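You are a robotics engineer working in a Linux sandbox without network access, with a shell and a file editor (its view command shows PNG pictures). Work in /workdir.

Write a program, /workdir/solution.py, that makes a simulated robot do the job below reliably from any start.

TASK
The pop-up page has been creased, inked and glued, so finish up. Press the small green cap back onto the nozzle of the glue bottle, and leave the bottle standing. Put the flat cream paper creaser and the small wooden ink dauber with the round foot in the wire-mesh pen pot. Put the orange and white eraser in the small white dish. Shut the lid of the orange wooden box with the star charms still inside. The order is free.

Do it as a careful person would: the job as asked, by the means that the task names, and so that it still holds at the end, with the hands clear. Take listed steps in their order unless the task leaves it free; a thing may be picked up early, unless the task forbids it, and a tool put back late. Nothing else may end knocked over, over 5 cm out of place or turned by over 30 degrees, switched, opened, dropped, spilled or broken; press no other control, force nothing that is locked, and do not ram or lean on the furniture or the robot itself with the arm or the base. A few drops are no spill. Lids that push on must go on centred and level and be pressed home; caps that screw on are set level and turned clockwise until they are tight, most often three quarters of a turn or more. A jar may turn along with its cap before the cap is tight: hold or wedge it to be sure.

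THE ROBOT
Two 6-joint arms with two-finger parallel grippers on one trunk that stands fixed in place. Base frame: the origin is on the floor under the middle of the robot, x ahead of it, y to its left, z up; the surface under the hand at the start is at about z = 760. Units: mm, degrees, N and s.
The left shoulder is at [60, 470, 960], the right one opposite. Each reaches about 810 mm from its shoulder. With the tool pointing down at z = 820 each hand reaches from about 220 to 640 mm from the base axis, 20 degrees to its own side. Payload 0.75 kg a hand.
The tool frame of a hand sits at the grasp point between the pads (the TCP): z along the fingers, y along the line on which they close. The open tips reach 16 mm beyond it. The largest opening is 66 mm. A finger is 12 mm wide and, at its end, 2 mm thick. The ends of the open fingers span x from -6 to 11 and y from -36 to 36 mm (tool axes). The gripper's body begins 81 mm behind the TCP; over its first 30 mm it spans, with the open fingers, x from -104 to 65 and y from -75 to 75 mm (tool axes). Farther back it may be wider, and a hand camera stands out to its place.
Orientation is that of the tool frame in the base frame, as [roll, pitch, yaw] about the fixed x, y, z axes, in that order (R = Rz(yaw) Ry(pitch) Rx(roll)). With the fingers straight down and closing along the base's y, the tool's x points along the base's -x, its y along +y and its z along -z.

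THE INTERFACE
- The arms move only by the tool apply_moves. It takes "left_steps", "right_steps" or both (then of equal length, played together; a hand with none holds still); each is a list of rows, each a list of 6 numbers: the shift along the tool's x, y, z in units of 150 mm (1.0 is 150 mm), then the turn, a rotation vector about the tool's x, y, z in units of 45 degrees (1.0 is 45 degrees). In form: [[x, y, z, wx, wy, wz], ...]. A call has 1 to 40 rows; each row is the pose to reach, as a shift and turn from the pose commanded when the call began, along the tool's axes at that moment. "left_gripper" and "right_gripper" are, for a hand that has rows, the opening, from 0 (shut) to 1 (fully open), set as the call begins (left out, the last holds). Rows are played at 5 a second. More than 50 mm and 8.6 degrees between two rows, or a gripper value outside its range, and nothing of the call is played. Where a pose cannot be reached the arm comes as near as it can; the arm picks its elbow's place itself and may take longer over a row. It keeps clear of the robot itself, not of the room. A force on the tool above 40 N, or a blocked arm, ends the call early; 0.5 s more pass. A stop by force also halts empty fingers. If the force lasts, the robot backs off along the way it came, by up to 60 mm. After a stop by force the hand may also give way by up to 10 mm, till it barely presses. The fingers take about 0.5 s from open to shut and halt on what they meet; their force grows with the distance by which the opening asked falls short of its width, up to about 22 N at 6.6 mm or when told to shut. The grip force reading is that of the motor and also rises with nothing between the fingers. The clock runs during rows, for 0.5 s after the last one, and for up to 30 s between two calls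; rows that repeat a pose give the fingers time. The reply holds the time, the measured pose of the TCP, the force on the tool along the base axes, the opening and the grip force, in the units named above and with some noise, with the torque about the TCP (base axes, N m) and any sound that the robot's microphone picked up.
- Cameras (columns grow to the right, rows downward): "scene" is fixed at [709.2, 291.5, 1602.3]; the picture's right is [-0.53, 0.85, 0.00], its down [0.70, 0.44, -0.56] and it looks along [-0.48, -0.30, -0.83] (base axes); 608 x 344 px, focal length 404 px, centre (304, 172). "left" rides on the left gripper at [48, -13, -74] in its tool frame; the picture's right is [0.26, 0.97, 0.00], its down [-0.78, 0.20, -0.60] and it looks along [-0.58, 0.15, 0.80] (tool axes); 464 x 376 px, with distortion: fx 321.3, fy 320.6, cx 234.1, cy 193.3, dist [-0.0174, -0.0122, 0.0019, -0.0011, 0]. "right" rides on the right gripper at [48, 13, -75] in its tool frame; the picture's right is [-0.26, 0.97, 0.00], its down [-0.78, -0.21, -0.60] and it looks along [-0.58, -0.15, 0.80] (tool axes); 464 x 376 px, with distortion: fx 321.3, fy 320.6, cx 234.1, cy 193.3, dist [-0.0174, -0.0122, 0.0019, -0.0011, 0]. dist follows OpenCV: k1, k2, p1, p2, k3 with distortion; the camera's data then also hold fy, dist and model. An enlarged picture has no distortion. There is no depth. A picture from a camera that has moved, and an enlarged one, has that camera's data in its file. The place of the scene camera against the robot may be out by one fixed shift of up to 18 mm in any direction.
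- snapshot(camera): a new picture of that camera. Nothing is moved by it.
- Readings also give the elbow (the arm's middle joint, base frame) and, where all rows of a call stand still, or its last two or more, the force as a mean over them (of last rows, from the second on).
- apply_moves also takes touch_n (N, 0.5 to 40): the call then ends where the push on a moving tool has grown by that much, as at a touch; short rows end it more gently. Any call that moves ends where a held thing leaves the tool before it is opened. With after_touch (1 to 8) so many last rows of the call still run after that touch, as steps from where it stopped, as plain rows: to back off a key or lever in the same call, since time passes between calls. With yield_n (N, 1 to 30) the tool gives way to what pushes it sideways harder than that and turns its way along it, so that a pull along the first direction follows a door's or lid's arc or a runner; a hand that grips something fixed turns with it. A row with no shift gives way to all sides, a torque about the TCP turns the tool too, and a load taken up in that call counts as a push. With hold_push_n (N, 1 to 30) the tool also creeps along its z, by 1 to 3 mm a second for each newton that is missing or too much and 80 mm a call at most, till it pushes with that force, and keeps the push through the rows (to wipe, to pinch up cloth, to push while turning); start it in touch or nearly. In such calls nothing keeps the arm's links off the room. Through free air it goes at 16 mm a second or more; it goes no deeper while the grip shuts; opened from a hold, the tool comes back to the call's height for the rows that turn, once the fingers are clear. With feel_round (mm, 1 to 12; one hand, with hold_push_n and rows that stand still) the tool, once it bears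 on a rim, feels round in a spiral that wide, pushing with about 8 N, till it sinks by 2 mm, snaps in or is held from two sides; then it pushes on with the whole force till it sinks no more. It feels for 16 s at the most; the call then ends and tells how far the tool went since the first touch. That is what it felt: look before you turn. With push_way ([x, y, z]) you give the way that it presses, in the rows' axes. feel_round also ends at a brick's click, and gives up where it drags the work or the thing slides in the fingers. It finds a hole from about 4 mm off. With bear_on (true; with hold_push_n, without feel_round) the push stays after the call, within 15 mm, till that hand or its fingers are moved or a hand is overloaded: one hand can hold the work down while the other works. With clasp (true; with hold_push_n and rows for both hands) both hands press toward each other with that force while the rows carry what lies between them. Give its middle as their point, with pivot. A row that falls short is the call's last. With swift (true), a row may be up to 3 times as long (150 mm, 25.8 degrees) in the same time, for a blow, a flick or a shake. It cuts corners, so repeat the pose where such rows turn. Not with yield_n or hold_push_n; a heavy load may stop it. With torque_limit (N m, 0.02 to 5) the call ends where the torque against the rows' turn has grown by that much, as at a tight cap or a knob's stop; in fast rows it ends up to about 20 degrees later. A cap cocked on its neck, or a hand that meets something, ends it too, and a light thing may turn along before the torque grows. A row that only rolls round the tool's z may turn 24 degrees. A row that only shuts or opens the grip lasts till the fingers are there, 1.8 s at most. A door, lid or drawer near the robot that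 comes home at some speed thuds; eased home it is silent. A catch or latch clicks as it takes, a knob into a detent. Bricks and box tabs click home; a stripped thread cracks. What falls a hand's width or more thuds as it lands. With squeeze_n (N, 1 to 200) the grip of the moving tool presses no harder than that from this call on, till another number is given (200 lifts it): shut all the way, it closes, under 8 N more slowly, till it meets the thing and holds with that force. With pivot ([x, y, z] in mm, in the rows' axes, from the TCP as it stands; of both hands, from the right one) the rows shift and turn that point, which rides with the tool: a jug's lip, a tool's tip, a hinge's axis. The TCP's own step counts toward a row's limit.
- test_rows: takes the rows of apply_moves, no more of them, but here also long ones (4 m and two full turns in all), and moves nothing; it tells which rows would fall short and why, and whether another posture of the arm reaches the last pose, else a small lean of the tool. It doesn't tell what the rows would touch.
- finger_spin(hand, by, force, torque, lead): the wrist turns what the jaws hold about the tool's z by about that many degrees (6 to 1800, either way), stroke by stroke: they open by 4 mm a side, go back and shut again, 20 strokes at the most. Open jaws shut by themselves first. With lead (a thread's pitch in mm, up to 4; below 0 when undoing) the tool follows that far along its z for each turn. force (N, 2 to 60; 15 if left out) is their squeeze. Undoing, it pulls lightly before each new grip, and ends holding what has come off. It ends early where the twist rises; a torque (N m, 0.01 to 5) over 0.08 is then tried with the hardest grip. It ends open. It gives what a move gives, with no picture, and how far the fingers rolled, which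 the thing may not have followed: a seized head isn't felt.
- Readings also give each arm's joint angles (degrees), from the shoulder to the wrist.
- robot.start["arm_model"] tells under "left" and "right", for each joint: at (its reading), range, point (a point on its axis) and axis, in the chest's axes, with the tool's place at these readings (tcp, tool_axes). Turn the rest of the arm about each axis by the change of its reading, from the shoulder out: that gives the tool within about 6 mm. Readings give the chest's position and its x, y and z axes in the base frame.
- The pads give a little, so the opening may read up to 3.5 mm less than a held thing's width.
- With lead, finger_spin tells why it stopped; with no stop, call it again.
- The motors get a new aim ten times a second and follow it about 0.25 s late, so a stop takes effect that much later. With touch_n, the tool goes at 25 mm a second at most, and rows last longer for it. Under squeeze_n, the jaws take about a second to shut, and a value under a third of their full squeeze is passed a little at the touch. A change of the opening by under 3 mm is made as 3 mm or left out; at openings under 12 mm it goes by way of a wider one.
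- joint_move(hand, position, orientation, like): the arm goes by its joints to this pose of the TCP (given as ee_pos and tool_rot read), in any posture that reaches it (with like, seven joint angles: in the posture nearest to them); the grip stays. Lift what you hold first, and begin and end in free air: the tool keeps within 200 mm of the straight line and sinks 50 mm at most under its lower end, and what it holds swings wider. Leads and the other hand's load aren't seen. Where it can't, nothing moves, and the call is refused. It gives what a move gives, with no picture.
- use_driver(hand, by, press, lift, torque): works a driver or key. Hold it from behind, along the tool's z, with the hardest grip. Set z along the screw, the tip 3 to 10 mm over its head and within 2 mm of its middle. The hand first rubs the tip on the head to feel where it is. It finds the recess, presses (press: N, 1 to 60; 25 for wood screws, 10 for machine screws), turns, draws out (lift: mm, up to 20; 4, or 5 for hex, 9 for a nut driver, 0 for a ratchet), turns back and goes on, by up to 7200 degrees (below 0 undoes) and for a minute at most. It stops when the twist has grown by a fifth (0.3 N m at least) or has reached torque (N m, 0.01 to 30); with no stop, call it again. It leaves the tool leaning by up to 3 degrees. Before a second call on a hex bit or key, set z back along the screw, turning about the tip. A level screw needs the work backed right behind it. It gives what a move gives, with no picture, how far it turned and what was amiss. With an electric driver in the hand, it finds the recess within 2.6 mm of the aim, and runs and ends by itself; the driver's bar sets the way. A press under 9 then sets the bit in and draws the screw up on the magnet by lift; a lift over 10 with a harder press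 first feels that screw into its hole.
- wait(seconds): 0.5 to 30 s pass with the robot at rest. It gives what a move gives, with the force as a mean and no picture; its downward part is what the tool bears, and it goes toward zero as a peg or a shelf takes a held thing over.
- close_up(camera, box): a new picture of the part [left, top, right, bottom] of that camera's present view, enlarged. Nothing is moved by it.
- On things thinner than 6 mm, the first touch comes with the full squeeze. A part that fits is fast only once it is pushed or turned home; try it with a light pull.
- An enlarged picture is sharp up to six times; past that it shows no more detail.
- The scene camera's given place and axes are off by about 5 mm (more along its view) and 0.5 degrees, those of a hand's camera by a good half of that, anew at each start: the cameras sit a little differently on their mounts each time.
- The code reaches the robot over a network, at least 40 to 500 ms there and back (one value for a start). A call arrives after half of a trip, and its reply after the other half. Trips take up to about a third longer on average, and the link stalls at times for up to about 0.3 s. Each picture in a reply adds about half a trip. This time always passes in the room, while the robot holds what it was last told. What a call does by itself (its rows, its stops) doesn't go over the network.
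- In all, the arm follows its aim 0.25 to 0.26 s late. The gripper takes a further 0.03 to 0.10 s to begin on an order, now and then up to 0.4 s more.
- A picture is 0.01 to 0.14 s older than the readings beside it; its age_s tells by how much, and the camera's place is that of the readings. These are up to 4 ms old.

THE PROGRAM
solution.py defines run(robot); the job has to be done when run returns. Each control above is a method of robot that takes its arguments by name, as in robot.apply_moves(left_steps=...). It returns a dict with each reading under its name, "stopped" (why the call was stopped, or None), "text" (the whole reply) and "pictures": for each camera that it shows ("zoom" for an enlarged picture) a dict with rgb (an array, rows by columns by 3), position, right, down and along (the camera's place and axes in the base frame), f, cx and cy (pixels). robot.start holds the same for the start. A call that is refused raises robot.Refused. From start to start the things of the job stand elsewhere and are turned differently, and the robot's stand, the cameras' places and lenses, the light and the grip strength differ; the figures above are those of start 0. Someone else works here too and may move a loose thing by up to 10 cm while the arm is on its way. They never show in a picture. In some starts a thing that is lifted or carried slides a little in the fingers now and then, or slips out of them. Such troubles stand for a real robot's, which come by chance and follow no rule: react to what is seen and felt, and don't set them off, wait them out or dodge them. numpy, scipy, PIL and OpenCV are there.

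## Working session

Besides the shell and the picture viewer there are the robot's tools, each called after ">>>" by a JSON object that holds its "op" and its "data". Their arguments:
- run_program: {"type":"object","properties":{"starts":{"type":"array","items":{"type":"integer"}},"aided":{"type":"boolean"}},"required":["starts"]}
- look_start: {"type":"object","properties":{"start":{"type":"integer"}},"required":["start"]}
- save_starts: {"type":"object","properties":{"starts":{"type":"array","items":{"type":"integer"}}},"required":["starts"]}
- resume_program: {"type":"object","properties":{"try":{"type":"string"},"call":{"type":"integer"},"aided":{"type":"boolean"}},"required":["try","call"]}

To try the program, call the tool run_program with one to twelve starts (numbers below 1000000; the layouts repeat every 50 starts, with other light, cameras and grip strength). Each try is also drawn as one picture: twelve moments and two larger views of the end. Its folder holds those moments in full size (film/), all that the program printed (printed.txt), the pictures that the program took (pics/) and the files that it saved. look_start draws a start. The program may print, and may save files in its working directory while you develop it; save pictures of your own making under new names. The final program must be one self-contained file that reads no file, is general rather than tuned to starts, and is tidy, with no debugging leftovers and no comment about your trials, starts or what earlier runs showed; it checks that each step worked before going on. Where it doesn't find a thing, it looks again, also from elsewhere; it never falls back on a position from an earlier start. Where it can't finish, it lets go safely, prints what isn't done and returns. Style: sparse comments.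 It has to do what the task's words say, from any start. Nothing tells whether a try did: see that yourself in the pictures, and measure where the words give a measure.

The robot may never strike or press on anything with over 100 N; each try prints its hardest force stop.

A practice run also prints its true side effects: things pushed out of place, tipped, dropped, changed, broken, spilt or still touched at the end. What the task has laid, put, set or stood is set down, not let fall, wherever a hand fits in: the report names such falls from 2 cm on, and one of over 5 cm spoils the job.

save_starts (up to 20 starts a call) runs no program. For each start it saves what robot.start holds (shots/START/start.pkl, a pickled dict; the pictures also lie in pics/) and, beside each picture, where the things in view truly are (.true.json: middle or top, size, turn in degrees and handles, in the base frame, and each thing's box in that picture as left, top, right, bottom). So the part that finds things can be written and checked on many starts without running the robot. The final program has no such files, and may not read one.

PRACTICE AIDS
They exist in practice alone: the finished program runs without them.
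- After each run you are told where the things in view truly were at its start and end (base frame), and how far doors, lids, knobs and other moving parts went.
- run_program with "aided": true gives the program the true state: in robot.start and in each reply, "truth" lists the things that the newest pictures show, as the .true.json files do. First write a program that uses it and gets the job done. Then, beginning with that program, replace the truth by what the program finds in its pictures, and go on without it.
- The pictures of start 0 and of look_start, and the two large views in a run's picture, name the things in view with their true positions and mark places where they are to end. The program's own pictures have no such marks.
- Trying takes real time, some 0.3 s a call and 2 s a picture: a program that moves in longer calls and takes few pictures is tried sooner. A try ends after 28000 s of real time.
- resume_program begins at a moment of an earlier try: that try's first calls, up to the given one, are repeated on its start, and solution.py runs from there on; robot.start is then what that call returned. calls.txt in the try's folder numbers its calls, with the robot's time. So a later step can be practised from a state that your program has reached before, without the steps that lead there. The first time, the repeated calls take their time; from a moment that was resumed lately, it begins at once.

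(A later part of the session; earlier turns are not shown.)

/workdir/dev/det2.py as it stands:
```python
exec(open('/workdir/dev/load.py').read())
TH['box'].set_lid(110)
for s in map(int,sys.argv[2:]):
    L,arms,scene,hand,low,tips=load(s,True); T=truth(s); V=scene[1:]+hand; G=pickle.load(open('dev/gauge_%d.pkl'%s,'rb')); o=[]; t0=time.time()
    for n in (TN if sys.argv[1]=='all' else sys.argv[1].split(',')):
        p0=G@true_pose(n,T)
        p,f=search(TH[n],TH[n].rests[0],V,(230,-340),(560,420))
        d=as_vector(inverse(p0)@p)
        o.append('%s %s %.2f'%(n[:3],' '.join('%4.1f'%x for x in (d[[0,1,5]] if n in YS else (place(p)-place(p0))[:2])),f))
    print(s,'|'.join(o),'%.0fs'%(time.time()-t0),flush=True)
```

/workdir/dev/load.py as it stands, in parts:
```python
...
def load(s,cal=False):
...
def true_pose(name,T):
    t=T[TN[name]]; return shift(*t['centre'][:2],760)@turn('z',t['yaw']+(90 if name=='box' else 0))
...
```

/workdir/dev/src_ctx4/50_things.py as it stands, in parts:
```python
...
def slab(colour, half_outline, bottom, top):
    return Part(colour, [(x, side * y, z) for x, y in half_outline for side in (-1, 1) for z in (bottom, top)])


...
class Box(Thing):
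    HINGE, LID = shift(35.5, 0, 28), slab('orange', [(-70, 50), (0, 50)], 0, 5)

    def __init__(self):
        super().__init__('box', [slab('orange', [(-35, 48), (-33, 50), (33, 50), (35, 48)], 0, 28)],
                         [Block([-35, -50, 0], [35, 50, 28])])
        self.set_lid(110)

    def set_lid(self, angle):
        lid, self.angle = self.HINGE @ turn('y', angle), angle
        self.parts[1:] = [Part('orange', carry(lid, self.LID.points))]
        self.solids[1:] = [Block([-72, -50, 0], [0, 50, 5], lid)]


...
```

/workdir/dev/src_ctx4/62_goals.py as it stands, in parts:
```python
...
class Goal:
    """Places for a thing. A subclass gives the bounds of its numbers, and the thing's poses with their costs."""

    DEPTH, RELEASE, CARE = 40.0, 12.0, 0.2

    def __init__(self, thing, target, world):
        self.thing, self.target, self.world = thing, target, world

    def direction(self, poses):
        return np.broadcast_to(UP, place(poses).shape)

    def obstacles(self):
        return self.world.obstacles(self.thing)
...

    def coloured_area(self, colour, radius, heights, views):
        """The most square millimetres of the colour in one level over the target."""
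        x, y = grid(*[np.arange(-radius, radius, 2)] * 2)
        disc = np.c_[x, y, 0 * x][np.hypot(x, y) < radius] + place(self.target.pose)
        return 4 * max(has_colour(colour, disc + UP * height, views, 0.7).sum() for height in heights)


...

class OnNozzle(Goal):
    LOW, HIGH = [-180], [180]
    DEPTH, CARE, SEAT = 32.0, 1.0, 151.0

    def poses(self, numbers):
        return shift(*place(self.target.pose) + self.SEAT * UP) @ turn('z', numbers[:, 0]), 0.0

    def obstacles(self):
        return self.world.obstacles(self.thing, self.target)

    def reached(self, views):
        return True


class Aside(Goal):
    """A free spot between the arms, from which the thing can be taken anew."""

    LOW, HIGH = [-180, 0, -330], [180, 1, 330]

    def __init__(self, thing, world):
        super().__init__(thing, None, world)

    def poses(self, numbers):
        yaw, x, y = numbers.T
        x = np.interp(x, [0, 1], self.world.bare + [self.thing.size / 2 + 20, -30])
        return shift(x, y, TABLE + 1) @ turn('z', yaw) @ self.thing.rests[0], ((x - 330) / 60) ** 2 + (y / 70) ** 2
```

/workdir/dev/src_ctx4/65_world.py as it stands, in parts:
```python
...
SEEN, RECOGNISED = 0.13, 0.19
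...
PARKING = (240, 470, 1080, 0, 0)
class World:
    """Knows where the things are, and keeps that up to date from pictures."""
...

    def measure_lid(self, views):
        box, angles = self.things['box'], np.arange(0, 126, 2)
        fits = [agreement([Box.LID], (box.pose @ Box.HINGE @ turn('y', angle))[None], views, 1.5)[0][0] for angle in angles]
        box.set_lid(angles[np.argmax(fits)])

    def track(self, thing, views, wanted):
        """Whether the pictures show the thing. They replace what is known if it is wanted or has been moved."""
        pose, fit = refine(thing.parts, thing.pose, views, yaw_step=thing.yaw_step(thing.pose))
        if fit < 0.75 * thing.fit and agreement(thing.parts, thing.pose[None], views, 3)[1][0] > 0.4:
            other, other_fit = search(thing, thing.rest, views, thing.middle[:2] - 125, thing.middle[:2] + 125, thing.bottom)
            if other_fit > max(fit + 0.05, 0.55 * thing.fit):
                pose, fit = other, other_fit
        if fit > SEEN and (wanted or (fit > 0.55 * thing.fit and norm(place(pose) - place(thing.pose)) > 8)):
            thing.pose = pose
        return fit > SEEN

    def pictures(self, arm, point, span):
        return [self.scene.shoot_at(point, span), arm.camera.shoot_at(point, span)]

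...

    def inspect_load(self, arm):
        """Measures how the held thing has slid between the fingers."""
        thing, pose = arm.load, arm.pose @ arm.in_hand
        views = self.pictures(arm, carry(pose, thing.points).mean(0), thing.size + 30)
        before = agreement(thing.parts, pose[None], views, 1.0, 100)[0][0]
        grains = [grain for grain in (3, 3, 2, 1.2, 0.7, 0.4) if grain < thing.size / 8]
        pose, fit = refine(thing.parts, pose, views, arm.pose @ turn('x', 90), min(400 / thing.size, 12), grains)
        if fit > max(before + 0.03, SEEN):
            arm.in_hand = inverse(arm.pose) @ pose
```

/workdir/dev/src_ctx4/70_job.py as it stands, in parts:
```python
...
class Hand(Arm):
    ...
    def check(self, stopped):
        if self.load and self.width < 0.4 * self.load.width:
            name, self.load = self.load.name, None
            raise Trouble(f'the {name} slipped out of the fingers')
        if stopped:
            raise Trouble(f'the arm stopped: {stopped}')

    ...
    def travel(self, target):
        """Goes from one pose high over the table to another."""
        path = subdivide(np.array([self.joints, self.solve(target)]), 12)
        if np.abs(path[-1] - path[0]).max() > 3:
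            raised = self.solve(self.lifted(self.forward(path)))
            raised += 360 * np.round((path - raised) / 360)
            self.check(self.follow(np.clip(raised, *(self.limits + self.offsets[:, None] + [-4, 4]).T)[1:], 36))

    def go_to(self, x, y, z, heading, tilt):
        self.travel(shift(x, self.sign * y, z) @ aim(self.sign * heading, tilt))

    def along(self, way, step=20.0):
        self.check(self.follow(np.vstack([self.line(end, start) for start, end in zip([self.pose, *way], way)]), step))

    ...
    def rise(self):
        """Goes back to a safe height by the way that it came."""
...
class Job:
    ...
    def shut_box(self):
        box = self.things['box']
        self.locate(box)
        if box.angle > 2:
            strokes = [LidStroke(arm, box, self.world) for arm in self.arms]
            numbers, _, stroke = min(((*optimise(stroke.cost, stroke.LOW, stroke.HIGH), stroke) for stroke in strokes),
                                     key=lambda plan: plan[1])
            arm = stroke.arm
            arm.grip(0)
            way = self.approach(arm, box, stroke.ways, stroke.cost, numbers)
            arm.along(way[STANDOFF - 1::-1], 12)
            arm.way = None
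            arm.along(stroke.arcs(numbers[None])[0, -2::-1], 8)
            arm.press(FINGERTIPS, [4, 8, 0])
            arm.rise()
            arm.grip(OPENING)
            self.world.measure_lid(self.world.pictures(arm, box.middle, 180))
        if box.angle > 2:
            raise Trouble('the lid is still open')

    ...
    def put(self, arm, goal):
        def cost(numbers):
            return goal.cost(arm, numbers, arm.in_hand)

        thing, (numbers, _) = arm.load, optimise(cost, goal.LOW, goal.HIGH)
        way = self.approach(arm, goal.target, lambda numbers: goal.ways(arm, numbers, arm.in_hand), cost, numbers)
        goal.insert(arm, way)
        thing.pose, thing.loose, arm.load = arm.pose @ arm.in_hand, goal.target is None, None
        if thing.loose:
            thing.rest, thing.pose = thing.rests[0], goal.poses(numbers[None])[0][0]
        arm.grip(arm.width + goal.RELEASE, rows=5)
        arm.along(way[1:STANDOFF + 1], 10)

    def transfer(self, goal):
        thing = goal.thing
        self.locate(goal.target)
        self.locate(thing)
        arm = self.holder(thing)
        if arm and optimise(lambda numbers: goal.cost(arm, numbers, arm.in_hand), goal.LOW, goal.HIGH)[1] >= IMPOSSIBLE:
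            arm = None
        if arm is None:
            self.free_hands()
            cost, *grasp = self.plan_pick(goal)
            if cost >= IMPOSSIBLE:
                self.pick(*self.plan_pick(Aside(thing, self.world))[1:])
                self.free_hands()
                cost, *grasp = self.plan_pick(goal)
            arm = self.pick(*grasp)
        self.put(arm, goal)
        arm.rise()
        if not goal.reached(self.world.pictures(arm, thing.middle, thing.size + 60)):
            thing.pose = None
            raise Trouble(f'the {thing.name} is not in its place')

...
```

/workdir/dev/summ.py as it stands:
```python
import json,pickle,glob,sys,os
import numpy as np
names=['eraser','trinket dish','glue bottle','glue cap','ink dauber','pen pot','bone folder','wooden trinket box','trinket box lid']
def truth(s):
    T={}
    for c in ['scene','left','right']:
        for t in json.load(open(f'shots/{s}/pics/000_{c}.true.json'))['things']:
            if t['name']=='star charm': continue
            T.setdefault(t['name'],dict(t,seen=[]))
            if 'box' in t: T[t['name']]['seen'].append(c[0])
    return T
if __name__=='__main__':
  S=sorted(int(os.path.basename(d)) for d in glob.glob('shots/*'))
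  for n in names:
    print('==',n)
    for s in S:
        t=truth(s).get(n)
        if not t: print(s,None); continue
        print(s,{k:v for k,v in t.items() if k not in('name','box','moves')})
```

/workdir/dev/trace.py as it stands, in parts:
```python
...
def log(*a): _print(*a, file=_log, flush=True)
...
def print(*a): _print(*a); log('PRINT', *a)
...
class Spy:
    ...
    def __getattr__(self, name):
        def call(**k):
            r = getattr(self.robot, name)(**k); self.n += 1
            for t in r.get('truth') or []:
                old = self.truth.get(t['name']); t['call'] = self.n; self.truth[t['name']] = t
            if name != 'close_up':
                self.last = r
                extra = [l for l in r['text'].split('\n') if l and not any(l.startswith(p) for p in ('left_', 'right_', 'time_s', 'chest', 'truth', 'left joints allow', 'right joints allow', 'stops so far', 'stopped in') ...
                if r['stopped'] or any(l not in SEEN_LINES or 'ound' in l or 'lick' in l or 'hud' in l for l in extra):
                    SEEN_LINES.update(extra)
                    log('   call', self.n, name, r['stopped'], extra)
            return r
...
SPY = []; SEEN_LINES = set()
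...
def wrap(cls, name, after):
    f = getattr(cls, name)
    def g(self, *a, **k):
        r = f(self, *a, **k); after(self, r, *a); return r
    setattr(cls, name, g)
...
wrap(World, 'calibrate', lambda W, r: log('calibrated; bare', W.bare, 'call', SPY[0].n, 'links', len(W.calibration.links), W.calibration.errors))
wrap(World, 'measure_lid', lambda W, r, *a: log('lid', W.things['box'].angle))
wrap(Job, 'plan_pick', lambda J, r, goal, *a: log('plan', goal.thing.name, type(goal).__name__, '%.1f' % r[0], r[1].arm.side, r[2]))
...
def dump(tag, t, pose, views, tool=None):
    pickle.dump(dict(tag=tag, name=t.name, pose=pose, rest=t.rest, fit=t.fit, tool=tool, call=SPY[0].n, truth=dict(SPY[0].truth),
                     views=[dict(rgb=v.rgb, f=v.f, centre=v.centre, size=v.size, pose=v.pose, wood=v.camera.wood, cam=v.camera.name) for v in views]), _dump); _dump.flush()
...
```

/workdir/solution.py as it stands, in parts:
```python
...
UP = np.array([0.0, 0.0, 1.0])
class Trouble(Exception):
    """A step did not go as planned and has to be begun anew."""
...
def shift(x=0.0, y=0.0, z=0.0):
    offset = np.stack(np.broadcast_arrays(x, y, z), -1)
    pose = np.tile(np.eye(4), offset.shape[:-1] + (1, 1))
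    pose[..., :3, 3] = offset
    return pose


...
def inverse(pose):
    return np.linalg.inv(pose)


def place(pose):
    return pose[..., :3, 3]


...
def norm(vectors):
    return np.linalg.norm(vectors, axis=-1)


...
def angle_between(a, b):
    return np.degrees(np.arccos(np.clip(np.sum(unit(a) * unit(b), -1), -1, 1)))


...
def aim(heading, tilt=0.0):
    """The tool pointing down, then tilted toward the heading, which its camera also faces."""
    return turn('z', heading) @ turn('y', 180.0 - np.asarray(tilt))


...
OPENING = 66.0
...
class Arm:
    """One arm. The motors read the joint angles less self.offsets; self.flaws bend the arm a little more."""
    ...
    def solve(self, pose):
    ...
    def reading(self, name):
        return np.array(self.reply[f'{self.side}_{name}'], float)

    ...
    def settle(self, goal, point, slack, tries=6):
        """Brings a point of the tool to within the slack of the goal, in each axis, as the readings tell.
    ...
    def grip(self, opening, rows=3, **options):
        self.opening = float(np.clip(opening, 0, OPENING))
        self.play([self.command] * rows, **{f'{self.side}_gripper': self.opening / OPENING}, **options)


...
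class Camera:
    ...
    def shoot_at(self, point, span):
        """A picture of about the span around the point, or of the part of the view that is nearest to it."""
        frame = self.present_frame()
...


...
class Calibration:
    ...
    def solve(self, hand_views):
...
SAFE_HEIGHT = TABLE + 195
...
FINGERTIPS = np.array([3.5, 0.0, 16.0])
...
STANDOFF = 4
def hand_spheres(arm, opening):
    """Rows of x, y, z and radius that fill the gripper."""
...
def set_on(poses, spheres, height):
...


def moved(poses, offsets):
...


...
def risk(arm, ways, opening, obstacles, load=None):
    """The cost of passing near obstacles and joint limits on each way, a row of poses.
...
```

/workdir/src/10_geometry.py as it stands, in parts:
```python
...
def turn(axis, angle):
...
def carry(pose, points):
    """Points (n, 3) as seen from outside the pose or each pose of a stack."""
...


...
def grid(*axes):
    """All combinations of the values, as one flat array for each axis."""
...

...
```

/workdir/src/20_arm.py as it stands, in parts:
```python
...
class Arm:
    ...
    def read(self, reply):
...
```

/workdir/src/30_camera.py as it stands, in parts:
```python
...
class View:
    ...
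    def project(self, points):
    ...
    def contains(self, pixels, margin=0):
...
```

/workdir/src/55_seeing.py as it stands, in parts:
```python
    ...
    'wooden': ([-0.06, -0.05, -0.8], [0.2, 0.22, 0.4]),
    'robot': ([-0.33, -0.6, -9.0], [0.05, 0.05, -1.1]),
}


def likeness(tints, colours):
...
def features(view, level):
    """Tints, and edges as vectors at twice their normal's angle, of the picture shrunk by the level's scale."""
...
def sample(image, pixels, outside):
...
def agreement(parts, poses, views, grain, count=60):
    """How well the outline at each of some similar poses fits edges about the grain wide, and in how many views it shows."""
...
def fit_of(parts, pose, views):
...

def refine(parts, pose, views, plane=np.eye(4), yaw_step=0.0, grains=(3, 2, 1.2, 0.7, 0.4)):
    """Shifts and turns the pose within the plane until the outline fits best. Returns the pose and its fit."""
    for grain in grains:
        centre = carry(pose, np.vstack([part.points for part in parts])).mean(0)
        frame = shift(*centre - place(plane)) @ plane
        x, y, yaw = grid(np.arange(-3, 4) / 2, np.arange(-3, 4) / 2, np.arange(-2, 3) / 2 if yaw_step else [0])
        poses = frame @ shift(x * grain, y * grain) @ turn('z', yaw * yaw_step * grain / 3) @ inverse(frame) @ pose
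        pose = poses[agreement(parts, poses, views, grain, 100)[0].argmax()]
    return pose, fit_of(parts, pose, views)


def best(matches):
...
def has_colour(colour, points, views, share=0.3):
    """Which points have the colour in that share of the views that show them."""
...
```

```bash
cd /workdir && export OMP_NUM_THREADS=1 OPENBLAS_NUM_THREADS=1; (python dev/det2.py box,eraser 0 1 2 3 4 5 > /tmp/a.txt 2>&1 &  python dev/det2.py box,eraser 6 7 8 9 10 11 > /tmp/b.txt 2>&1; wait); cat /tmp/a.txt /tmp/b.txt
cat > dev/col2.py <<'EOF'
exec(open('/workdir/dev/load.py').read())
# tint of box surfaces (outer walls, lid inner/outer) per camera
for s in range(12):
    L,arms,scene,hand,low,tips=load(s,True); T=truth(s); G=pickle.load(open('dev/gauge_%d.pkl'%s,'rb')); P=G@true_pose('box',T); o=[]
    lid=P@Box.HINGE@turn('y',110)
    pts=carry(lid,np.transpose(grid(np.linspace(-60,-10,6),np.linspace(-40,40,9),[2])))
    for cam in ('scene','left','right'):
        t=[]
        for v in scene[1:]+hand:
            if v.camera.name==cam:
                u=v.project(pts); u=u[v.contains(u,4)]
                if len(u): t.append(sample(features(v,2)[0],u[None]/2,-5)[0])
        if t:
            t=np.vstack(t); t=t[t[:,2]>-1.1]; o.append('%s %s %s'%(cam[0],np.percentile(t,20,0).round(2).tolist(),np.percentile(t,80,0).round(2).tolist()) if len(t) else '')
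    print(s,re.sub(r'(\.\d\d)\d+',r'\1',' '.join(o)))
EOF
python dev/col2.py
```

```text
0 box  0.1 -1.1 -0.4 0.48|era  0.1  0.1 -0.6 0.46 5s
1 box -0.9  0.2 -0.8 0.43|era  0.7  0.3 -0.6 0.46 4s
2 box -0.5  0.5 -0.8 0.44|era  0.1  0.1  0.6 0.48 6s
3 box -0.4  0.5 -0.1 0.41|era -0.7  0.1  1.7 0.36 5s
4 box -0.7  1.2 -0.6 0.38|era -0.7 -0.6  0.7 0.43 5s
5 box -0.2 -0.1 -0.3 0.47|era -0.4 -0.0 -0.1 0.48 6s
6 box -0.1 -1.3  0.6 0.42|era  0.1 -0.0  0.2 0.49 5s
7 box -0.1 -1.2  0.5 0.49|era  0.0 -0.3  0.3 0.48 5s
8 box -0.9 -0.2  0.5 0.47|era -0.1 -0.5 -0.4 0.51 5s
9 box -0.3  0.3 -0.7 0.42|era  0.1 -0.2 -0.4 0.49 5s
10 box -1.7 -0.5 -0.6 0.48|era -0.7  0.1 -0.1 0.49 4s
11 box  0.1 -0.8  0.2 0.43|era -0.2  0.2  0.7 0.47 4s
0 s [0.15, 0.58, -0.40] [0.21, 0.68, -0.25] l [-0.12, -0.11, -0.58] [0.31, 0.81, -0.01] r [0.34, 0.81, -0.75] [0.38, 1.10, -0.57]
1 s [0.17, 0.34, -0.51] [0.31, 0.70, -0.15] l [-0.31, -0.10, -0.97] [0.25, 0.47, -0.25] r [0.34, 0.81, -0.75] [0.38, 1.02, -0.60]
2 s [0.15, 0.25, -0.54] [0.25, 0.43, -0.21] l [0.28, 0.64, -0.64] [0.36, 1.03, -0.47] r [0.34, 0.88, -0.81] [0.40, 1.19, -0.57]
3 s [0.20, 0.44, -0.46] [0.31, 1.00, -0.17] l [0.23, 0.5, -0.40] [0.31, 0.61, -0.23] r [0.33, 0.81, -0.75] [0.38, 1.10, -0.56]
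4 s [0.18, 0.28, -0.67] [0.31, 0.52, -0.34] l [-0.20, -0.10, -0.97] [0.23, 0.34, -0.07] r [0.34, 0.85, -0.80] [0.40, 1.13, -0.56]
5 s [0.18, 0.28, -0.62] [0.28, 0.5, -0.34] l [-0.12, -0.10, -0.86] [0.18, 0.31, -0.03] r [0.34, 0.80, -0.80] [0.40, 1.11, -0.57]
6 s [0.25, 0.44, -0.70] [0.38, 1.16, -0.34] l [-0.23, -0.10, -0.61] [0.30, 0.77, -0.03] r [0.34, 0.82, -0.77] [0.40, 1.17, -0.58]
7 s [0.18, 0.34, -0.52] [0.33, 0.97, -0.15] l [0.27, 0.5, -0.50] [0.34, 0.83, -0.31] r [0.34, 0.79, -0.79] [0.40, 1.10, -0.57]
8 s [0.14, 0.20, -0.54] [0.25, 0.46, -0.23] l [0.25, 0.54, -0.54] [0.34, 0.76, -0.30] r [0.34, 0.82, -0.76] [0.40, 1.12, -0.56]
9 s [0.17, 0.23, -0.56] [0.25, 0.46, -0.28] l [-0.21, -0.11, -0.87] [-0.07, -0.02, -0.05] r [0.33, 0.80, -0.77] [0.40, 1.16, -0.56]
10 s [0.20, 0.54, -0.43] [0.31, 1.03, -0.20] l [0.25, 0.46, -0.58] [0.34, 0.69, -0.31] r [0.34, 0.81, -0.80] [0.40, 1.15, -0.63]
11 s [0.10, 0.31, -0.47] [0.28, 0.76, -0.15] l [-0.17, -0.15, -0.98] [-0.00, -0.02, -0.10] r [0.33, 0.83, -0.81] [0.40, 1.15, -0.57]
```

```bash
cd /workdir && python - <<'EOF'
def sub(f, a, b):
    s = open(f).read(); assert s.count(a) == 1, (f, a, s.count(a)); open(f, 'w').write(s.replace(a, b))
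def between(f, a, b, new):
    s = open(f).read(); i = s.index(a); j = s.index(b, i) if b else len(s); open(f, 'w').write(s[:i] + new + s[j:])

W = 'src/65_world.py'
between(W, "    def measure_lid(", "    def track(", '''    def measure_lid(self, views):
        box, face = self.things['box'], np.transpose(grid([-60, -45, -30], np.arange(-40, 41, 10), [2]))

        def fit(angle):
            lid = box.pose @ Box.HINGE @ turn('y', angle)
            return agreement([Box.LID], lid[None], views, 1.5)[0][0] * has_colour('orange', carry(lid, face), views, 0.6).mean()

        box.set_lid(max(range(0, 114, 2), key=fit))

''')
sub(W, '''        pose, fit = refine(thing.parts, thing.pose, views, yaw_step=thing.yaw_step(thing.pose))
''', '''        pose, fit = best(refine(thing.parts, thing.pose, views, yaw_step=thing.yaw_step(thing.pose), grains=grains)
                         for grains in (COARSE + FINE, FINE))
''')
sub('src/55_seeing.py', "grains=(3, 2, 1.2, 0.7, 0.4)):", "grains=COARSE + FINE):")
sub('src/55_seeing.py', "    'robot': ([-0.33, -0.6, -9.0], [0.05, 0.05, -1.1]),\n}\n", "    'robot': ([-0.33, -0.6, -9.0], [0.05, 0.05, -1.1]),\n}\nCOARSE, FINE = (3, 2), (1.2, 0.7, 0.4)\n")
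between(W, "    def inspect_load(", None, '''    def inspect(self, arm, point, span, slant=0):
        """Pictures of the point from the hand, at that slant from straight above, and from the scene camera."""
        tools = set_on(aim(*grid(np.arange(-180, 180, 15), np.arange(-30, 41, 5))), hand_spheres(arm, OPENING), SAFE_HEIGHT)
        cameras = tools @ arm.camera.mount
        sights = cameras[:, :3, :3] @ [0, -0.25, 1]
        tools = moved(tools, point - place(cameras) - sights * ((point[2] - cameras[:, 2, 3]) / sights[:, 2])[:, None])
        cost = (risk(arm, np.stack([tools, tools], 1), OPENING, self.obstacles()) + norm(arm.solve(tools) - arm.joints) / 100
                + ((angle_between(sights, -UP) - slant) / 8) ** 2)
        arm.grip(OPENING)
        arm.travel(tools[cost.argmin()])
        view = arm.camera.shoot_at(point, span)
        arm.go_to(*PARKING)
        return [view, self.scene.shoot_at(point, span)]

    def inspect_load(self, arm):
        """Measures how the held thing has slid, and turned, between the fingers."""
        thing = arm.load
        views = self.pictures(arm, carry(arm.pose @ arm.in_hand, thing.points).mean(0), thing.size + 30)
        pose, plane = arm.pose @ arm.in_hand, arm.pose @ turn('x', 90)
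        fit = fit_of(thing.parts, pose, views)
        for yaw_step, gain in ((0, 0.02), (min(400 / thing.size, 12), 0.06)):
            other, other_fit = best(refine(thing.parts, pose, views, plane, yaw_step, grains)
                                    for grains in (2 * COARSE + FINE, COARSE + FINE, FINE))
            if other_fit > max(fit + gain, SEEN):
                pose, fit = other, other_fit
        arm.in_hand = inverse(arm.pose) @ pose


''')

G = 'src/62_goals.py'
sub(G, "    DEPTH, RELEASE, CARE = 40.0, 12.0, 0.2\n", "    DEPTH, RELEASE, CARE, SLANT = 40.0, 12.0, 0.2, 0.0\n")
sub(G, '''    def coloured_area(''', '''    def finish(self, arm, way):
        """What is left to do once the thing has been let go."""

    def coloured_area(''')
between(G, "class OnNozzle(", "class Aside(", '''class OnNozzle(Goal):
    LOW, HIGH = [-180], [180]
    DEPTH, CARE, SLANT, SEAT = 32.0, 1.0, 45.0, 152.0

    def poses(self, numbers):
        return shift(*place(self.target.pose) + self.SEAT * UP) @ turn('z', numbers[:, 0]), 0.0

    def obstacles(self):
        return self.world.obstacles(self.thing, self.target)

    def insert(self, arm, way):
        arm.snapped = False
        self.press_home(arm, way[0], place(arm.in_hand), self.DEPTH, 22)

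    def finish(self, arm, way):
        """A tight cap slides in the fingers before it snaps on; the shut fingertips then press on its top."""
        edge = FINGERTIPS + [np.clip(-30 * way[0, 2, 0], -5, 5), 0, 0]
        for force in (24, 32):
            if not arm.snapped:
                arm.grip(0)
                self.world.track(self.target, self.world.pictures(arm, self.target.middle, 200), True)
                top = place(self.target.pose) + (self.SEAT + self.thing.size) * UP
                self.press_home(arm, moved(way[0], top - carry(way[0], edge[None])[0]), edge, 18, force)
                arm.rise()

    @staticmethod
    def press_home(arm, contact, point, depth, force):
        goal = carry(contact, point[None])[0]
        arm.settle(goal + depth * UP, point, np.array([0.7, 0.7, 4]))
        for height in (9, -7):
            arm.check(arm.sink(point, goal[2] + height))
            if abs(arm.height(point) - goal[2] - max(height, 0)) > 4.5:
                raise Trouble('the cap missed the nozzle')
        touch = arm.height(point)
        arm.press(contact, point, range(4, force + 1, 2), lambda: arm.snapped or arm.height(point) < touch - 6)

    def reached(self, views):
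        return True


''')

J = 'src/70_job.py'
sub(J, "            arm.press(FINGERTIPS, [4, 8, 0])\n            arm.rise()\n            arm.grip(OPENING)\n            self.world.measure_lid(self.world.pictures(arm, box.middle, 180))\n",
       "            arm.press(arm.pose, FINGERTIPS, [4, 8])\n            arm.rise()\n            self.world.measure_lid(self.world.inspect(arm, place(box.pose) + 30 * UP, 180))\n")
s = open(J).read().replace("box.angle > 2", "box.angle > Box.SHUT"); open(J, 'w').write(s)
sub('src/50_things.py', "    HINGE, LID = shift(35.5, 0, 28), slab('orange', [(-70, 50), (0, 50)], 0, 5)\n", "    HINGE, LID = shift(35.5, 0, 28), slab('orange', [(-70, 50), (0, 50)], 0, 5)\n    SHUT = 8\n")
sub(J, "        arm.along(way[1:STANDOFF + 1], 10)\n", "        arm.along(way[1:STANDOFF + 1], 10)\n        goal.finish(arm, way)\n")
sub(J, "self.world.pictures(arm, thing.middle, thing.size + 60)):", "self.world.inspect(arm, thing.middle, thing.size + 80, goal.SLANT)):")
EOF
python - <<'EOF'
s=open('/workdir/dev/trace.py').read()
s=s.replace("wrap(World, 'measure_lid', lambda W, r, *a: log('lid', W.things['box'].angle))","wrap(World, 'measure_lid', lambda W, r, V: (log('lid', W.things['box'].angle, SPY[0].truth.get('trinket box lid')), len(V) < 5 and dump('lid', W.things['box'], W.things['box'].pose, V)))")
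s=s.replace("any(l not in SEEN_LINES or 'ound' in l or 'lick' in l or 'hud' in l for l in extra)","any(l not in SEEN_LINES or 'heard' in l for l in extra)")
s+='''
_sink = Arm.sink
def sink(self, p, h):
    r = _sink(self, p, h); log('   sink to %.1f' % h, carry(self.pose, p[None])[0], 'F', self.reading('wrist_force')); return r
Arm.sink = sink
_press = Arm.press
def press(self, pose, p, forces, enough=lambda: False):
    rows = []
    def e():
        r = enough()
        if not r or not rows or rows[-1][-1] != '!': rows.append('%s F%.0f%s' % ((carry(self.pose, p[None])[0] - carry(pose, p[None])[0]).round(1).tolist(), self.reading('wrist_force')[2], '!' if r else ''))
        return r
    _press(self, pose, p, forces, e); log('   press', ' '.join(rows), 'snapped', self.snapped, 'z %.1f' % self.height(p))
Arm.press = press
'''
open('/workdir/dev/trace.py','w').write(s)
EOF
cat dev/build.sh; dev/build.sh dev/trace.py; python -c "import ast;ast.parse(open('/workdir/solution.py').read())"
```

```text
#!/bin/sh
cd /workdir; cat src/*.py "$@" > solution.py; python3 -c "import ast;ast.parse(open('solution.py').read())"
```

>>> {"op": "run_program", "data": {"starts": [6,7,8,9,10,11,12,13], "aided": true}}

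```text
start 6: the program did not end by itself; ended at 386 s after 230 calls; force stops 0; side effects: none; picture: runs/021_start6/film.png
truly, at the start (base frame, mm): eraser middle [330.0, -155.0, 766.0], turned -148.0 degrees; trinket dish middle [359.0, 30.0, 773.0], turned 179.0 degrees; glue bottle middle [492.0, -126.0, 845.0], turned -161.0 degrees; ink dauber middle [374.0, 175.0, 795.0], turned 86.0 degrees; pen pot middle [488.0, 48.0, 809.0], turned -98.0 degrees; trinket box lid middle [530.0, -230.0, 821.0], turned to 110.0 degrees (shut 0.0, open 110.0); bone folder middle [295.0, 224.0, 763.0], turned 83.0 degrees; star charm middle [472.0, -202.0, 765.0], turned -81.0 degrees; wooden trinket box middle [480.0, -230.0, 774.0], turned -90.0 degrees; star charm middle [489.0, -231.0, 765.0], turned -61.0 degrees; star charm middle [473.0, -260.0, 765.0], turned -41.0 degrees; glue cap middle [500.0, -30.0, 771.0], turned -90.0 degrees; kelp sticker middle [593.0, -154.0, 774.0], its own corners [[579.0, -125.0, 774.0], [579.0, -182.0, 774.0], [607.0, -182.0, 774.0], [607.0, -125.0, 774.0]], 100% lying open; fair winds sticker middle [626.0, -154.0, 774.0], its own corners [[614.0, -125.0, 774.0], [614.0, -182.0, 774.0], [638.0, -182.0, 774.0], [638.0, -125.0, 774.0]], 100% lying open; starfish sticker middle [621.0, -92.0, 774.0], its own corners [[601.0, -66.0, 774.0], [601.0, -118.0, 774.0], [651.0, -118.0, 774.0], [651.0, -66.0, 774.0]], 100% lying open; kelp chipboard shape middle [600.0, -11.0, 775.0], turned -90.0 degrees
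truly, at the end (base frame, mm): eraser middle [359.0, 30.0, 771.0], turned -121.0 degrees; trinket dish middle [359.0, 30.0, 773.0], turned 179.0 degrees; glue bottle middle [492.0, -126.0, 845.0], turned -161.0 degrees; ink dauber middle [495.0, 41.0, 799.0], turned -42.0 degrees; pen pot middle [487.0, 50.0, 809.0], turned -98.0 degrees; trinket box lid middle [480.0, -230.0, 791.0], turned to -0.0 degrees (shut 0.0, open 110.0); bone folder middle [295.0, 224.0, 763.0], turned 83.0 degrees
truly, parts that move: trinket box lid turns from 0 (shut) to 110 (open) degrees: 110 at the start, -0 to 110 on the way, -0 at the end; journal cover turns from 0 (shut) to 190 (open) degrees: -0 at the start, -0 to -0 on the way, -0 at the end; first journal insert turns from 0 (shut) to 180 (open) degrees: -0 at the start, -0 to -0 on the way, -0 at the end; second journal insert turns from 0 (shut) to 175 (open) degrees: -0 at the start, -0 to -0 on the way, -0 at the end; third journal insert turns from 0 (shut) to 160 (open) degrees: -0 at the start, -0 to -0 on the way, -0 at the end; stapler arm turns from 0 (shut) to 7 (open) degrees: -0 at the start, -0 to -0 on the way, -0 at the end

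start 7: the program ran to its end; ended at 513 s after 273 calls; force stops 0; side effects: none; picture: runs/021_start7/film.png
truly, at the start (base frame, mm): eraser middle [398.0, -253.0, 766.0], turned -131.0 degrees; trinket dish middle [326.0, -31.0, 773.0], turned 13.0 degrees; glue bottle middle [507.0, -87.0, 845.0], turned 86.0 degrees; ink dauber middle [472.0, 236.0, 795.0], turned 19.0 degrees; pen pot middle [505.0, 80.0, 809.0], turned -90.0 degrees; trinket box lid middle [530.0, -230.0, 821.0], turned to 110.0 degrees (shut 0.0, open 110.0); bone folder middle [318.0, 207.0, 763.0], turned -121.0 degrees; glue cap middle [500.0, -30.0, 771.0], turned -90.0 degrees; star charm middle [472.0, -202.0, 765.0], turned -81.0 degrees; wooden trinket box middle [480.0, -230.0, 774.0], turned -90.0 degrees; star charm middle [473.0, -260.0, 765.0], turned -41.0 degrees; star charm middle [489.0, -231.0, 765.0], turned -61.0 degrees; sailing boat chipboard shape middle [598.0, 33.0, 775.0], turned -90.0 degrees; kelp chipboard shape middle [600.0, -11.0, 775.0], turned -90.0 degrees; seahorse chipboard shape middle [610.0, 99.0, 775.0], turned -90.0 degrees; lighthouse chipboard shape middle [612.0, 70.0, 775.0], turned -90.0 degrees
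truly, at the end (base frame, mm): eraser middle [326.0, -30.0, 771.0], turned -90.0 degrees; trinket dish middle [327.0, -30.0, 773.0], turned 13.0 degrees; glue bottle middle [507.0, -88.0, 845.0], turned 86.0 degrees; ink dauber middle [522.0, 69.0, 799.0], turned 162.0 degrees; pen pot middle [505.0, 80.0, 809.0], turned -90.0 degrees; trinket box lid middle [479.0, -230.0, 791.0], turned to -0.0 degrees (shut 0.0, open 110.0); bone folder middle [513.0, 80.0, 827.0], turned -11.0 degrees
truly, parts that move: trinket box lid turns from 0 (shut) to 110 (open) degrees: 110 at the start, -0 to 110 on the way, -0 at the end; journal cover turns from 0 (shut) to 190 (open) degrees: -0 at the start, -0 to -0 on the way, -0 at the end; first journal insert turns from 0 (shut) to 180 (open) degrees: -0 at the start, -0 to -0 on the way, -0 at the end; second journal insert turns from 0 (shut) to 175 (open) degrees: -0 at the start, -0 to -0 on the way, -0 at the end; third journal insert turns from 0 (shut) to 160 (open) degrees: -0 at the start, -0 to -0 on the way, -0 at the end; stapler arm turns from 0 (shut) to 7 (open) degrees: -0 at the start, -0 to -0 on the way, -0 at the end
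All done.

start 8: the program ran to its end; ended at 514 s after 268 calls; force stops 0; side effects: none; picture: runs/021_start8/film.png
truly, at the start (base frame, mm): eraser middle [351.0, -230.0, 766.0], turned -131.0 degrees; trinket dish middle [277.0, -118.0, 773.0], turned 177.0 degrees; glue bottle middle [395.0, -119.0, 845.0], turned 29.0 degrees; ink dauber middle [391.0, 194.0, 795.0], turned 92.0 degrees; pen pot middle [431.0, -17.0, 809.0], turned -177.0 degrees; trinket box lid middle [480.0, -280.0, 821.0], turned to 110.0 degrees (shut 0.0, open 110.0); bone folder middle [309.0, 51.0, 763.0], turned 178.0 degrees; star charm middle [423.0, -310.0, 765.0], turned -41.0 degrees; wooden trinket box middle [430.0, -280.0, 774.0], turned -90.0 degrees; glue cap middle [450.0, -80.0, 771.0], turned -90.0 degrees; star charm middle [439.0, -281.0, 765.0], turned -61.0 degrees; star charm middle [422.0, -252.0, 765.0], turned -81.0 degrees; sailing boat chipboard shape middle [548.0, -17.0, 775.0], turned -90.0 degrees; kelp sticker middle [543.0, -204.0, 774.0], its own corners [[529.0, -175.0, 774.0], [529.0, -232.0, 774.0], [557.0, -232.0, 774.0], [557.0, -175.0, 774.0]], 100% lying open; seahorse chipboard shape middle [560.0, 49.0, 775.0], turned -90.0 degrees; lighthouse chipboard shape middle [562.0, 20.0, 775.0], turned -90.0 degrees
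truly, at the end (base frame, mm): eraser middle [277.0, -118.0, 771.0], turned 87.0 degrees; trinket dish middle [277.0, -118.0, 773.0], turned 178.0 degrees; glue bottle middle [395.0, -119.0, 845.0], turned 29.0 degrees; ink dauber middle [443.0, -29.0, 799.0], turned 63.0 degrees; pen pot middle [430.0, -16.0, 809.0], turned -177.0 degrees; trinket box lid middle [429.0, -280.0, 791.0], turned to -0.0 degrees (shut 0.0, open 110.0); bone folder middle [437.0, -10.0, 828.0], turned -19.0 degrees; wooden trinket box middle [430.0, -280.0, 774.0], turned -90.0 degrees; glue cap middle [395.0, -119.0, 922.0], turned 154.0 degrees
truly, parts that move: trinket box lid turns from 0 (shut) to 110 (open) degrees: 110 at the start, -0 to 110 on the way, -0 at the end; journal cover turns from 0 (shut) to 190 (open) degrees: -0 at the start, -0 to -0 on the way, -0 at the end; first journal insert turns from 0 (shut) to 180 (open) degrees: -0 at the start, -0 to -0 on the way, -0 at the end; second journal insert turns from 0 (shut) to 175 (open) degrees: -0 at the start, -0 to -0 on the way, -0 at the end; third journal insert turns from 0 (shut) to 160 (open) degrees: -0 at the start, -0 to -0 on the way, -0 at the end
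All done.

start 9: the program ran to its end; ended at 550 s after 266 calls; force stops 0; side effects: none; picture: runs/021_start9/film.png
truly, at the start (base frame, mm): eraser middle [413.0, -114.0, 766.0], turned 91.0 degrees; trinket dish middle [291.0, -107.0, 773.0], turned -143.0 degrees; glue bottle middle [467.0, -140.0, 845.0], turned 73.0 degrees; ink dauber middle [460.0, 325.0, 795.0], turned -102.0 degrees; pen pot middle [436.0, 56.0, 809.0], turned 105.0 degrees; trinket box lid middle [480.0, -230.0, 821.0], turned to 110.0 degrees (shut 0.0, open 110.0); bone folder middle [331.0, 175.0, 763.0], turned -117.0 degrees; star charm middle [422.0, -202.0, 765.0], turned -81.0 degrees; wooden trinket box middle [430.0, -230.0, 774.0], turned -90.0 degrees; star charm middle [439.0, -231.0, 765.0], turned -61.0 degrees; star charm middle [423.0, -260.0, 765.0], turned -41.0 degrees; glue cap middle [450.0, -30.0, 771.0], turned -90.0 degrees; seahorse chipboard shape middle [560.0, 99.0, 775.0], turned -90.0 degrees; sailing boat chipboard shape middle [548.0, 33.0, 775.0], turned -90.0 degrees; kelp sticker middle [543.0, -154.0, 774.0], its own corners [[529.0, -125.0, 774.0], [529.0, -182.0, 774.0], [557.0, -182.0, 774.0], [557.0, -125.0, 774.0]], 100% lying open; lighthouse chipboard shape middle [562.0, 70.0, 775.0], turned -90.0 degrees
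truly, at the end (base frame, mm): eraser middle [291.0, -108.0, 771.0], turned 140.0 degrees; trinket dish middle [291.0, -108.0, 773.0], turned -142.0 degrees; glue bottle middle [467.0, -140.0, 845.0], turned 72.0 degrees; ink dauber middle [437.0, 51.0, 802.0], turned 101.0 degrees; pen pot middle [439.0, 37.0, 809.0], turned 101.0 degrees; trinket box lid middle [429.0, -230.0, 791.0], turned to -0.0 degrees (shut 0.0, open 110.0); bone folder middle [438.0, 44.0, 827.0], turned 100.0 degrees; glue cap middle [467.0, -140.0, 922.0], turned -134.0 degrees; wooden trinket box middle [430.0, -230.0, 774.0], turned -90.0 degrees
truly, parts that move: trinket box lid turns from 0 (shut) to 110 (open) degrees: 110 at the start, -0 to 110 on the way, -0 at the end; journal cover turns from 0 (shut) to 190 (open) degrees: -0 at the start, -0 to -0 on the way, -0 at the end; first journal insert turns from 0 (shut) to 180 (open) degrees: -0 at the start, -0 to -0 on the way, -0 at the end; second journal insert turns from 0 (shut) to 175 (open) degrees: -0 at the start, -0 to -0 on the way, -0 at the end; third journal insert turns from 0 (shut) to 160 (open) degrees: -0 at the start, -0 to -0 on the way, -0 at the end; stapler arm turns from 0 (shut) to 7 (open) degrees: -0 at the start, -0 to -0 on the way, -0 at the end
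All done.

start 10: the program ran to its end; ended at 578 s after 339 calls; force stops 0; side effects: none; picture: runs/021_start10/film.png
truly, at the start (base frame, mm): eraser middle [305.0, -92.0, 766.0], turned -38.0 degrees; trinket dish middle [293.0, 6.0, 773.0], turned 91.0 degrees; glue bottle middle [445.0, 18.0, 845.0], turned -160.0 degrees; ink dauber middle [474.0, 258.0, 795.0], turned -35.0 degrees; pen pot middle [434.0, 113.0, 809.0], turned -74.0 degrees; trinket box lid middle [480.0, -230.0, 821.0], turned to 110.0 degrees (shut 0.0, open 110.0); bone folder middle [278.0, 244.0, 763.0], turned -123.0 degrees; star charm middle [422.0, -202.0, 765.0], turned -81.0 degrees; wooden trinket box middle [430.0, -230.0, 774.0], turned -90.0 degrees; star charm middle [439.0, -231.0, 765.0], turned -61.0 degrees; star charm middle [423.0, -260.0, 765.0], turned -41.0 degrees; glue cap middle [450.0, -30.0, 771.0], turned -90.0 degrees; kelp sticker middle [543.0, -154.0, 774.0], its own corners [[529.0, -125.0, 774.0], [529.0, -182.0, 774.0], [557.0, -182.0, 774.0], [557.0, -125.0, 774.0]], 100% lying open; seahorse chipboard shape middle [560.0, 99.0, 775.0], turned -90.0 degrees; sailing boat chipboard shape middle [548.0, 33.0, 775.0], turned -90.0 degrees; lighthouse chipboard shape middle [562.0, 70.0, 775.0], turned -90.0 degrees
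truly, at the end (base frame, mm): eraser middle [293.0, 6.0, 771.0], turned -88.0 degrees; trinket dish middle [293.0, 6.0, 773.0], turned 91.0 degrees; glue bottle middle [444.0, 17.0, 845.0], turned -160.0 degrees; ink dauber middle [431.0, 99.0, 799.0], turned -135.0 degrees; pen pot middle [434.0, 112.0, 809.0], turned -74.0 degrees; trinket box lid middle [429.0, -230.0, 791.0], turned to -0.0 degrees (shut 0.0, open 110.0); bone folder middle [440.0, 110.0, 828.0], turned -66.0 degrees; wooden trinket box middle [429.0, -230.0, 774.0], turned -90.0 degrees
truly, parts that move: trinket box lid turns from 0 (shut) to 110 (open) degrees: 110 at the start, -0 to 110 on the way, -0 at the end; journal cover turns from 0 (shut) to 190 (open) degrees: -0 at the start, -0 to -0 on the way, -0 at the end; first journal insert turns from 0 (shut) to 180 (open) degrees: -0 at the start, -0 to -0 on the way, -0 at the end; second journal insert turns from 0 (shut) to 175 (open) degrees: -0 at the start, -0 to -0 on the way, -0 at the end; third journal insert turns from 0 (shut) to 160 (open) degrees: -0 at the start, -0 to -0 on the way, -0 at the end; stapler arm turns from 0 (shut) to 7 (open) degrees: -0 at the start, -0 to -0 on the way, -0 at the end
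Trying again: the cap missed the nozzle.
Trying again: the cap missed the nozzle.
Trying again: the cap missed the nozzle.
Trying again: the cap missed the nozzle.
Trying again: the cap missed the nozzle.
All done.

start 11: the program ran to its end; ended at 520 s after 299 calls; force stops 0; side effects: none; picture: runs/021_start11/film.png
truly, at the start (base frame, mm): eraser middle [376.0, -82.0, 766.0], turned -66.0 degrees; trinket dish middle [334.0, 33.0, 773.0], turned 151.0 degrees; glue bottle middle [487.0, -139.0, 845.0], turned -21.0 degrees; ink dauber middle [484.0, 260.0, 795.0], turned 159.0 degrees; pen pot middle [482.0, 66.0, 809.0], turned -5.0 degrees; trinket box lid middle [530.0, -230.0, 821.0], turned to 110.0 degrees (shut 0.0, open 110.0); bone folder middle [341.0, 217.0, 763.0], turned -103.0 degrees; star charm middle [472.0, -202.0, 765.0], turned -81.0 degrees; wooden trinket box middle [480.0, -230.0, 774.0], turned -90.0 degrees; star charm middle [489.0, -231.0, 765.0], turned -61.0 degrees; star charm middle [473.0, -260.0, 765.0], turned -41.0 degrees; glue cap middle [500.0, -30.0, 771.0], turned -90.0 degrees; kelp sticker middle [593.0, -154.0, 774.0], its own corners [[579.0, -125.0, 774.0], [579.0, -182.0, 774.0], [607.0, -182.0, 774.0], [607.0, -125.0, 774.0]], 100% lying open; starfish sticker middle [621.0, -92.0, 774.0], its own corners [[601.0, -66.0, 774.0], [601.0, -118.0, 774.0], [651.0, -118.0, 774.0], [651.0, -66.0, 774.0]], 100% lying open; fair winds sticker middle [626.0, -154.0, 774.0], its own corners [[614.0, -125.0, 774.0], [614.0, -182.0, 774.0], [638.0, -182.0, 774.0], [638.0, -125.0, 774.0]], 100% lying open; kelp chipboard shape middle [600.0, -11.0, 775.0], turned -90.0 degrees
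truly, at the end (base frame, mm): eraser middle [389.0, 30.0, 771.0], turned 60.0 degrees; trinket dish middle [388.0, 30.0, 773.0], turned 151.0 degrees; glue bottle middle [487.0, -140.0, 845.0], turned -21.0 degrees; ink dauber middle [490.0, 61.0, 800.0], turned -71.0 degrees; pen pot middle [482.0, 66.0, 809.0], turned -5.0 degrees; trinket box lid middle [478.0, -230.0, 791.0], turned to -0.0 degrees (shut 0.0, open 110.0); bone folder middle [486.0, 74.0, 828.0], turned 14.0 degrees; glue cap middle [487.0, -140.0, 922.0], turned -151.0 degrees
truly, parts that move: trinket box lid turns from 0 (shut) to 110 (open) degrees: 110 at the start, -0 to 110 on the way, -0 at the end; journal cover turns from 0 (shut) to 190 (open) degrees: -0 at the start, -0 to -0 on the way, -0 at the end; first journal insert turns from 0 (shut) to 180 (open) degrees: -0 at the start, -0 to -0 on the way, -0 at the end; second journal insert turns from 0 (shut) to 175 (open) degrees: -0 at the start, -0 to -0 on the way, -0 at the end; third journal insert turns from 0 (shut) to 160 (open) degrees: -0 at the start, -0 to -0 on the way, -0 at the end; stapler arm turns from 0 (shut) to 7 (open) degrees: -0 at the start, -0 to -0 on the way, -0 at the end
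All done.

start 12: the program ran to its end; ended at 617 s after 319 calls; force stops 0; side effects: none; picture: runs/021_start12/film.png
truly, at the start (base frame, mm): eraser middle [334.0, -170.0, 766.0], turned -123.0 degrees; trinket dish middle [369.0, -27.0, 773.0], turned 98.0 degrees; glue bottle middle [421.0, -129.0, 845.0], turned 74.0 degrees; ink dauber middle [458.0, 229.0, 795.0], turned -86.0 degrees; pen pot middle [432.0, 113.0, 809.0], turned -123.0 degrees; trinket box lid middle [480.0, -280.0, 821.0], turned to 110.0 degrees (shut 0.0, open 110.0); bone folder middle [256.0, 39.0, 763.0], turned -89.0 degrees; wooden trinket box middle [430.0, -280.0, 774.0], turned -90.0 degrees; star charm middle [422.0, -252.0, 765.0], turned -81.0 degrees; star charm middle [423.0, -310.0, 765.0], turned -41.0 degrees; star charm middle [438.0, -281.0, 765.0], turned -61.0 degrees; kelp sticker middle [543.0, -204.0, 774.0], its own corners [[529.0, -175.0, 774.0], [529.0, -232.0, 774.0], [557.0, -232.0, 774.0], [557.0, -175.0, 774.0]], 100% lying open; sailing boat chipboard shape middle [548.0, -17.0, 775.0], turned -90.0 degrees; seahorse chipboard shape middle [560.0, 49.0, 775.0], turned -90.0 degrees; lighthouse chipboard shape middle [562.0, 20.0, 775.0], turned -90.0 degrees; kelp chipboard shape middle [550.0, -61.0, 775.0], turned -90.0 degrees
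truly, at the end (base frame, mm): eraser middle [369.0, -28.0, 771.0], turned -78.0 degrees; trinket dish middle [369.0, -28.0, 773.0], turned 99.0 degrees; glue bottle middle [421.0, -130.0, 845.0], turned 74.0 degrees; ink dauber middle [435.0, 132.0, 800.0], turned -107.0 degrees; pen pot middle [432.0, 114.0, 809.0], turned -123.0 degrees; trinket box lid middle [430.0, -280.0, 791.0], turned to -0.0 degrees (shut 0.0, open 110.0); bone folder middle [427.0, 120.0, 827.0], turned 98.0 degrees; wooden trinket box middle [430.0, -280.0, 774.0], turned -90.0 degrees; glue cap middle [421.0, -130.0, 922.0], turned 49.0 degrees
truly, parts that move: trinket box lid turns from 0 (shut) to 110 (open) degrees: 110 at the start, -0 to 110 on the way, -0 at the end; journal cover turns from 0 (shut) to 190 (open) degrees: -0 at the start, -0 to -0 on the way, -0 at the end; first journal insert turns from 0 (shut) to 180 (open) degrees: -0 at the start, -0 to -0 on the way, -0 at the end; second journal insert turns from 0 (shut) to 175 (open) degrees: -0 at the start, -0 to -0 on the way, -0 at the end; third journal insert turns from 0 (shut) to 160 (open) degrees: -0 at the start, -0 to -0 on the way, -0 at the end
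Trying again: the creaser is not where it was.
All done.

start 13: the program ran to its end; ended at 573 s after 305 calls; force stops 0; side effects: none; picture: runs/021_start13/film.png
truly, at the start (base frame, mm): eraser middle [313.0, -75.0, 766.0], turned 164.0 degrees; trinket dish middle [273.0, 97.0, 773.0], turned -173.0 degrees; glue bottle middle [451.0, -87.0, 845.0], turned -15.0 degrees; ink dauber middle [468.0, 276.0, 795.0], turned 92.0 degrees; pen pot middle [437.0, 90.0, 809.0], turned -44.0 degrees; trinket box lid middle [480.0, -230.0, 821.0], turned to 110.0 degrees (shut 0.0, open 110.0); bone folder middle [320.0, 312.0, 763.0], turned -109.0 degrees; star charm middle [422.0, -202.0, 765.0], turned -81.0 degrees; wooden trinket box middle [430.0, -230.0, 774.0], turned -90.0 degrees; star charm middle [439.0, -231.0, 765.0], turned -61.0 degrees; star charm middle [423.0, -260.0, 765.0], turned -41.0 degrees; glue cap middle [450.0, -30.0, 771.0], turned -90.0 degrees; kelp sticker middle [543.0, -154.0, 774.0], its own corners [[529.0, -125.0, 774.0], [529.0, -182.0, 774.0], [557.0, -182.0, 774.0], [557.0, -125.0, 774.0]], 100% lying open; seahorse chipboard shape middle [560.0, 99.0, 775.0], turned -90.0 degrees; sailing boat chipboard shape middle [548.0, 33.0, 775.0], turned -90.0 degrees; lighthouse chipboard shape middle [562.0, 70.0, 775.0], turned -90.0 degrees
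truly, at the end (base frame, mm): eraser middle [273.0, 97.0, 771.0], turned 69.0 degrees; trinket dish middle [273.0, 97.0, 773.0], turned -173.0 degrees; glue bottle middle [451.0, -87.0, 845.0], turned -15.0 degrees; ink dauber middle [437.0, 68.0, 800.0], turned 171.0 degrees; pen pot middle [437.0, 90.0, 809.0], turned -44.0 degrees; trinket box lid middle [430.0, -230.0, 791.0], turned to -0.0 degrees (shut 0.0, open 110.0); bone folder middle [436.0, 82.0, 827.0], turned -93.0 degrees; wooden trinket box middle [430.0, -230.0, 774.0], turned -90.0 degrees
truly, parts that move: trinket box lid turns from 0 (shut) to 110 (open) degrees: 110 at the start, -0 to 110 on the way, -0 at the end; journal cover turns from 0 (shut) to 190 (open) degrees: -0 at the start, -0 to -0 on the way, -0 at the end; first journal insert turns from 0 (shut) to 180 (open) degrees: -0 at the start, -0 to -0 on the way, -0 at the end; second journal insert turns from 0 (shut) to 175 (open) degrees: -0 at the start, -0 to -0 on the way, -0 at the end; third journal insert turns from 0 (shut) to 160 (open) degrees: -0 at the start, -0 to -0 on the way, -0 at the end; stapler arm turns from 0 (shut) to 7 (open) degrees: -0 at the start, -0 to -0 on the way, -0 at the end
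Trying again: the creaser slipped out of the fingers.
All done.
```

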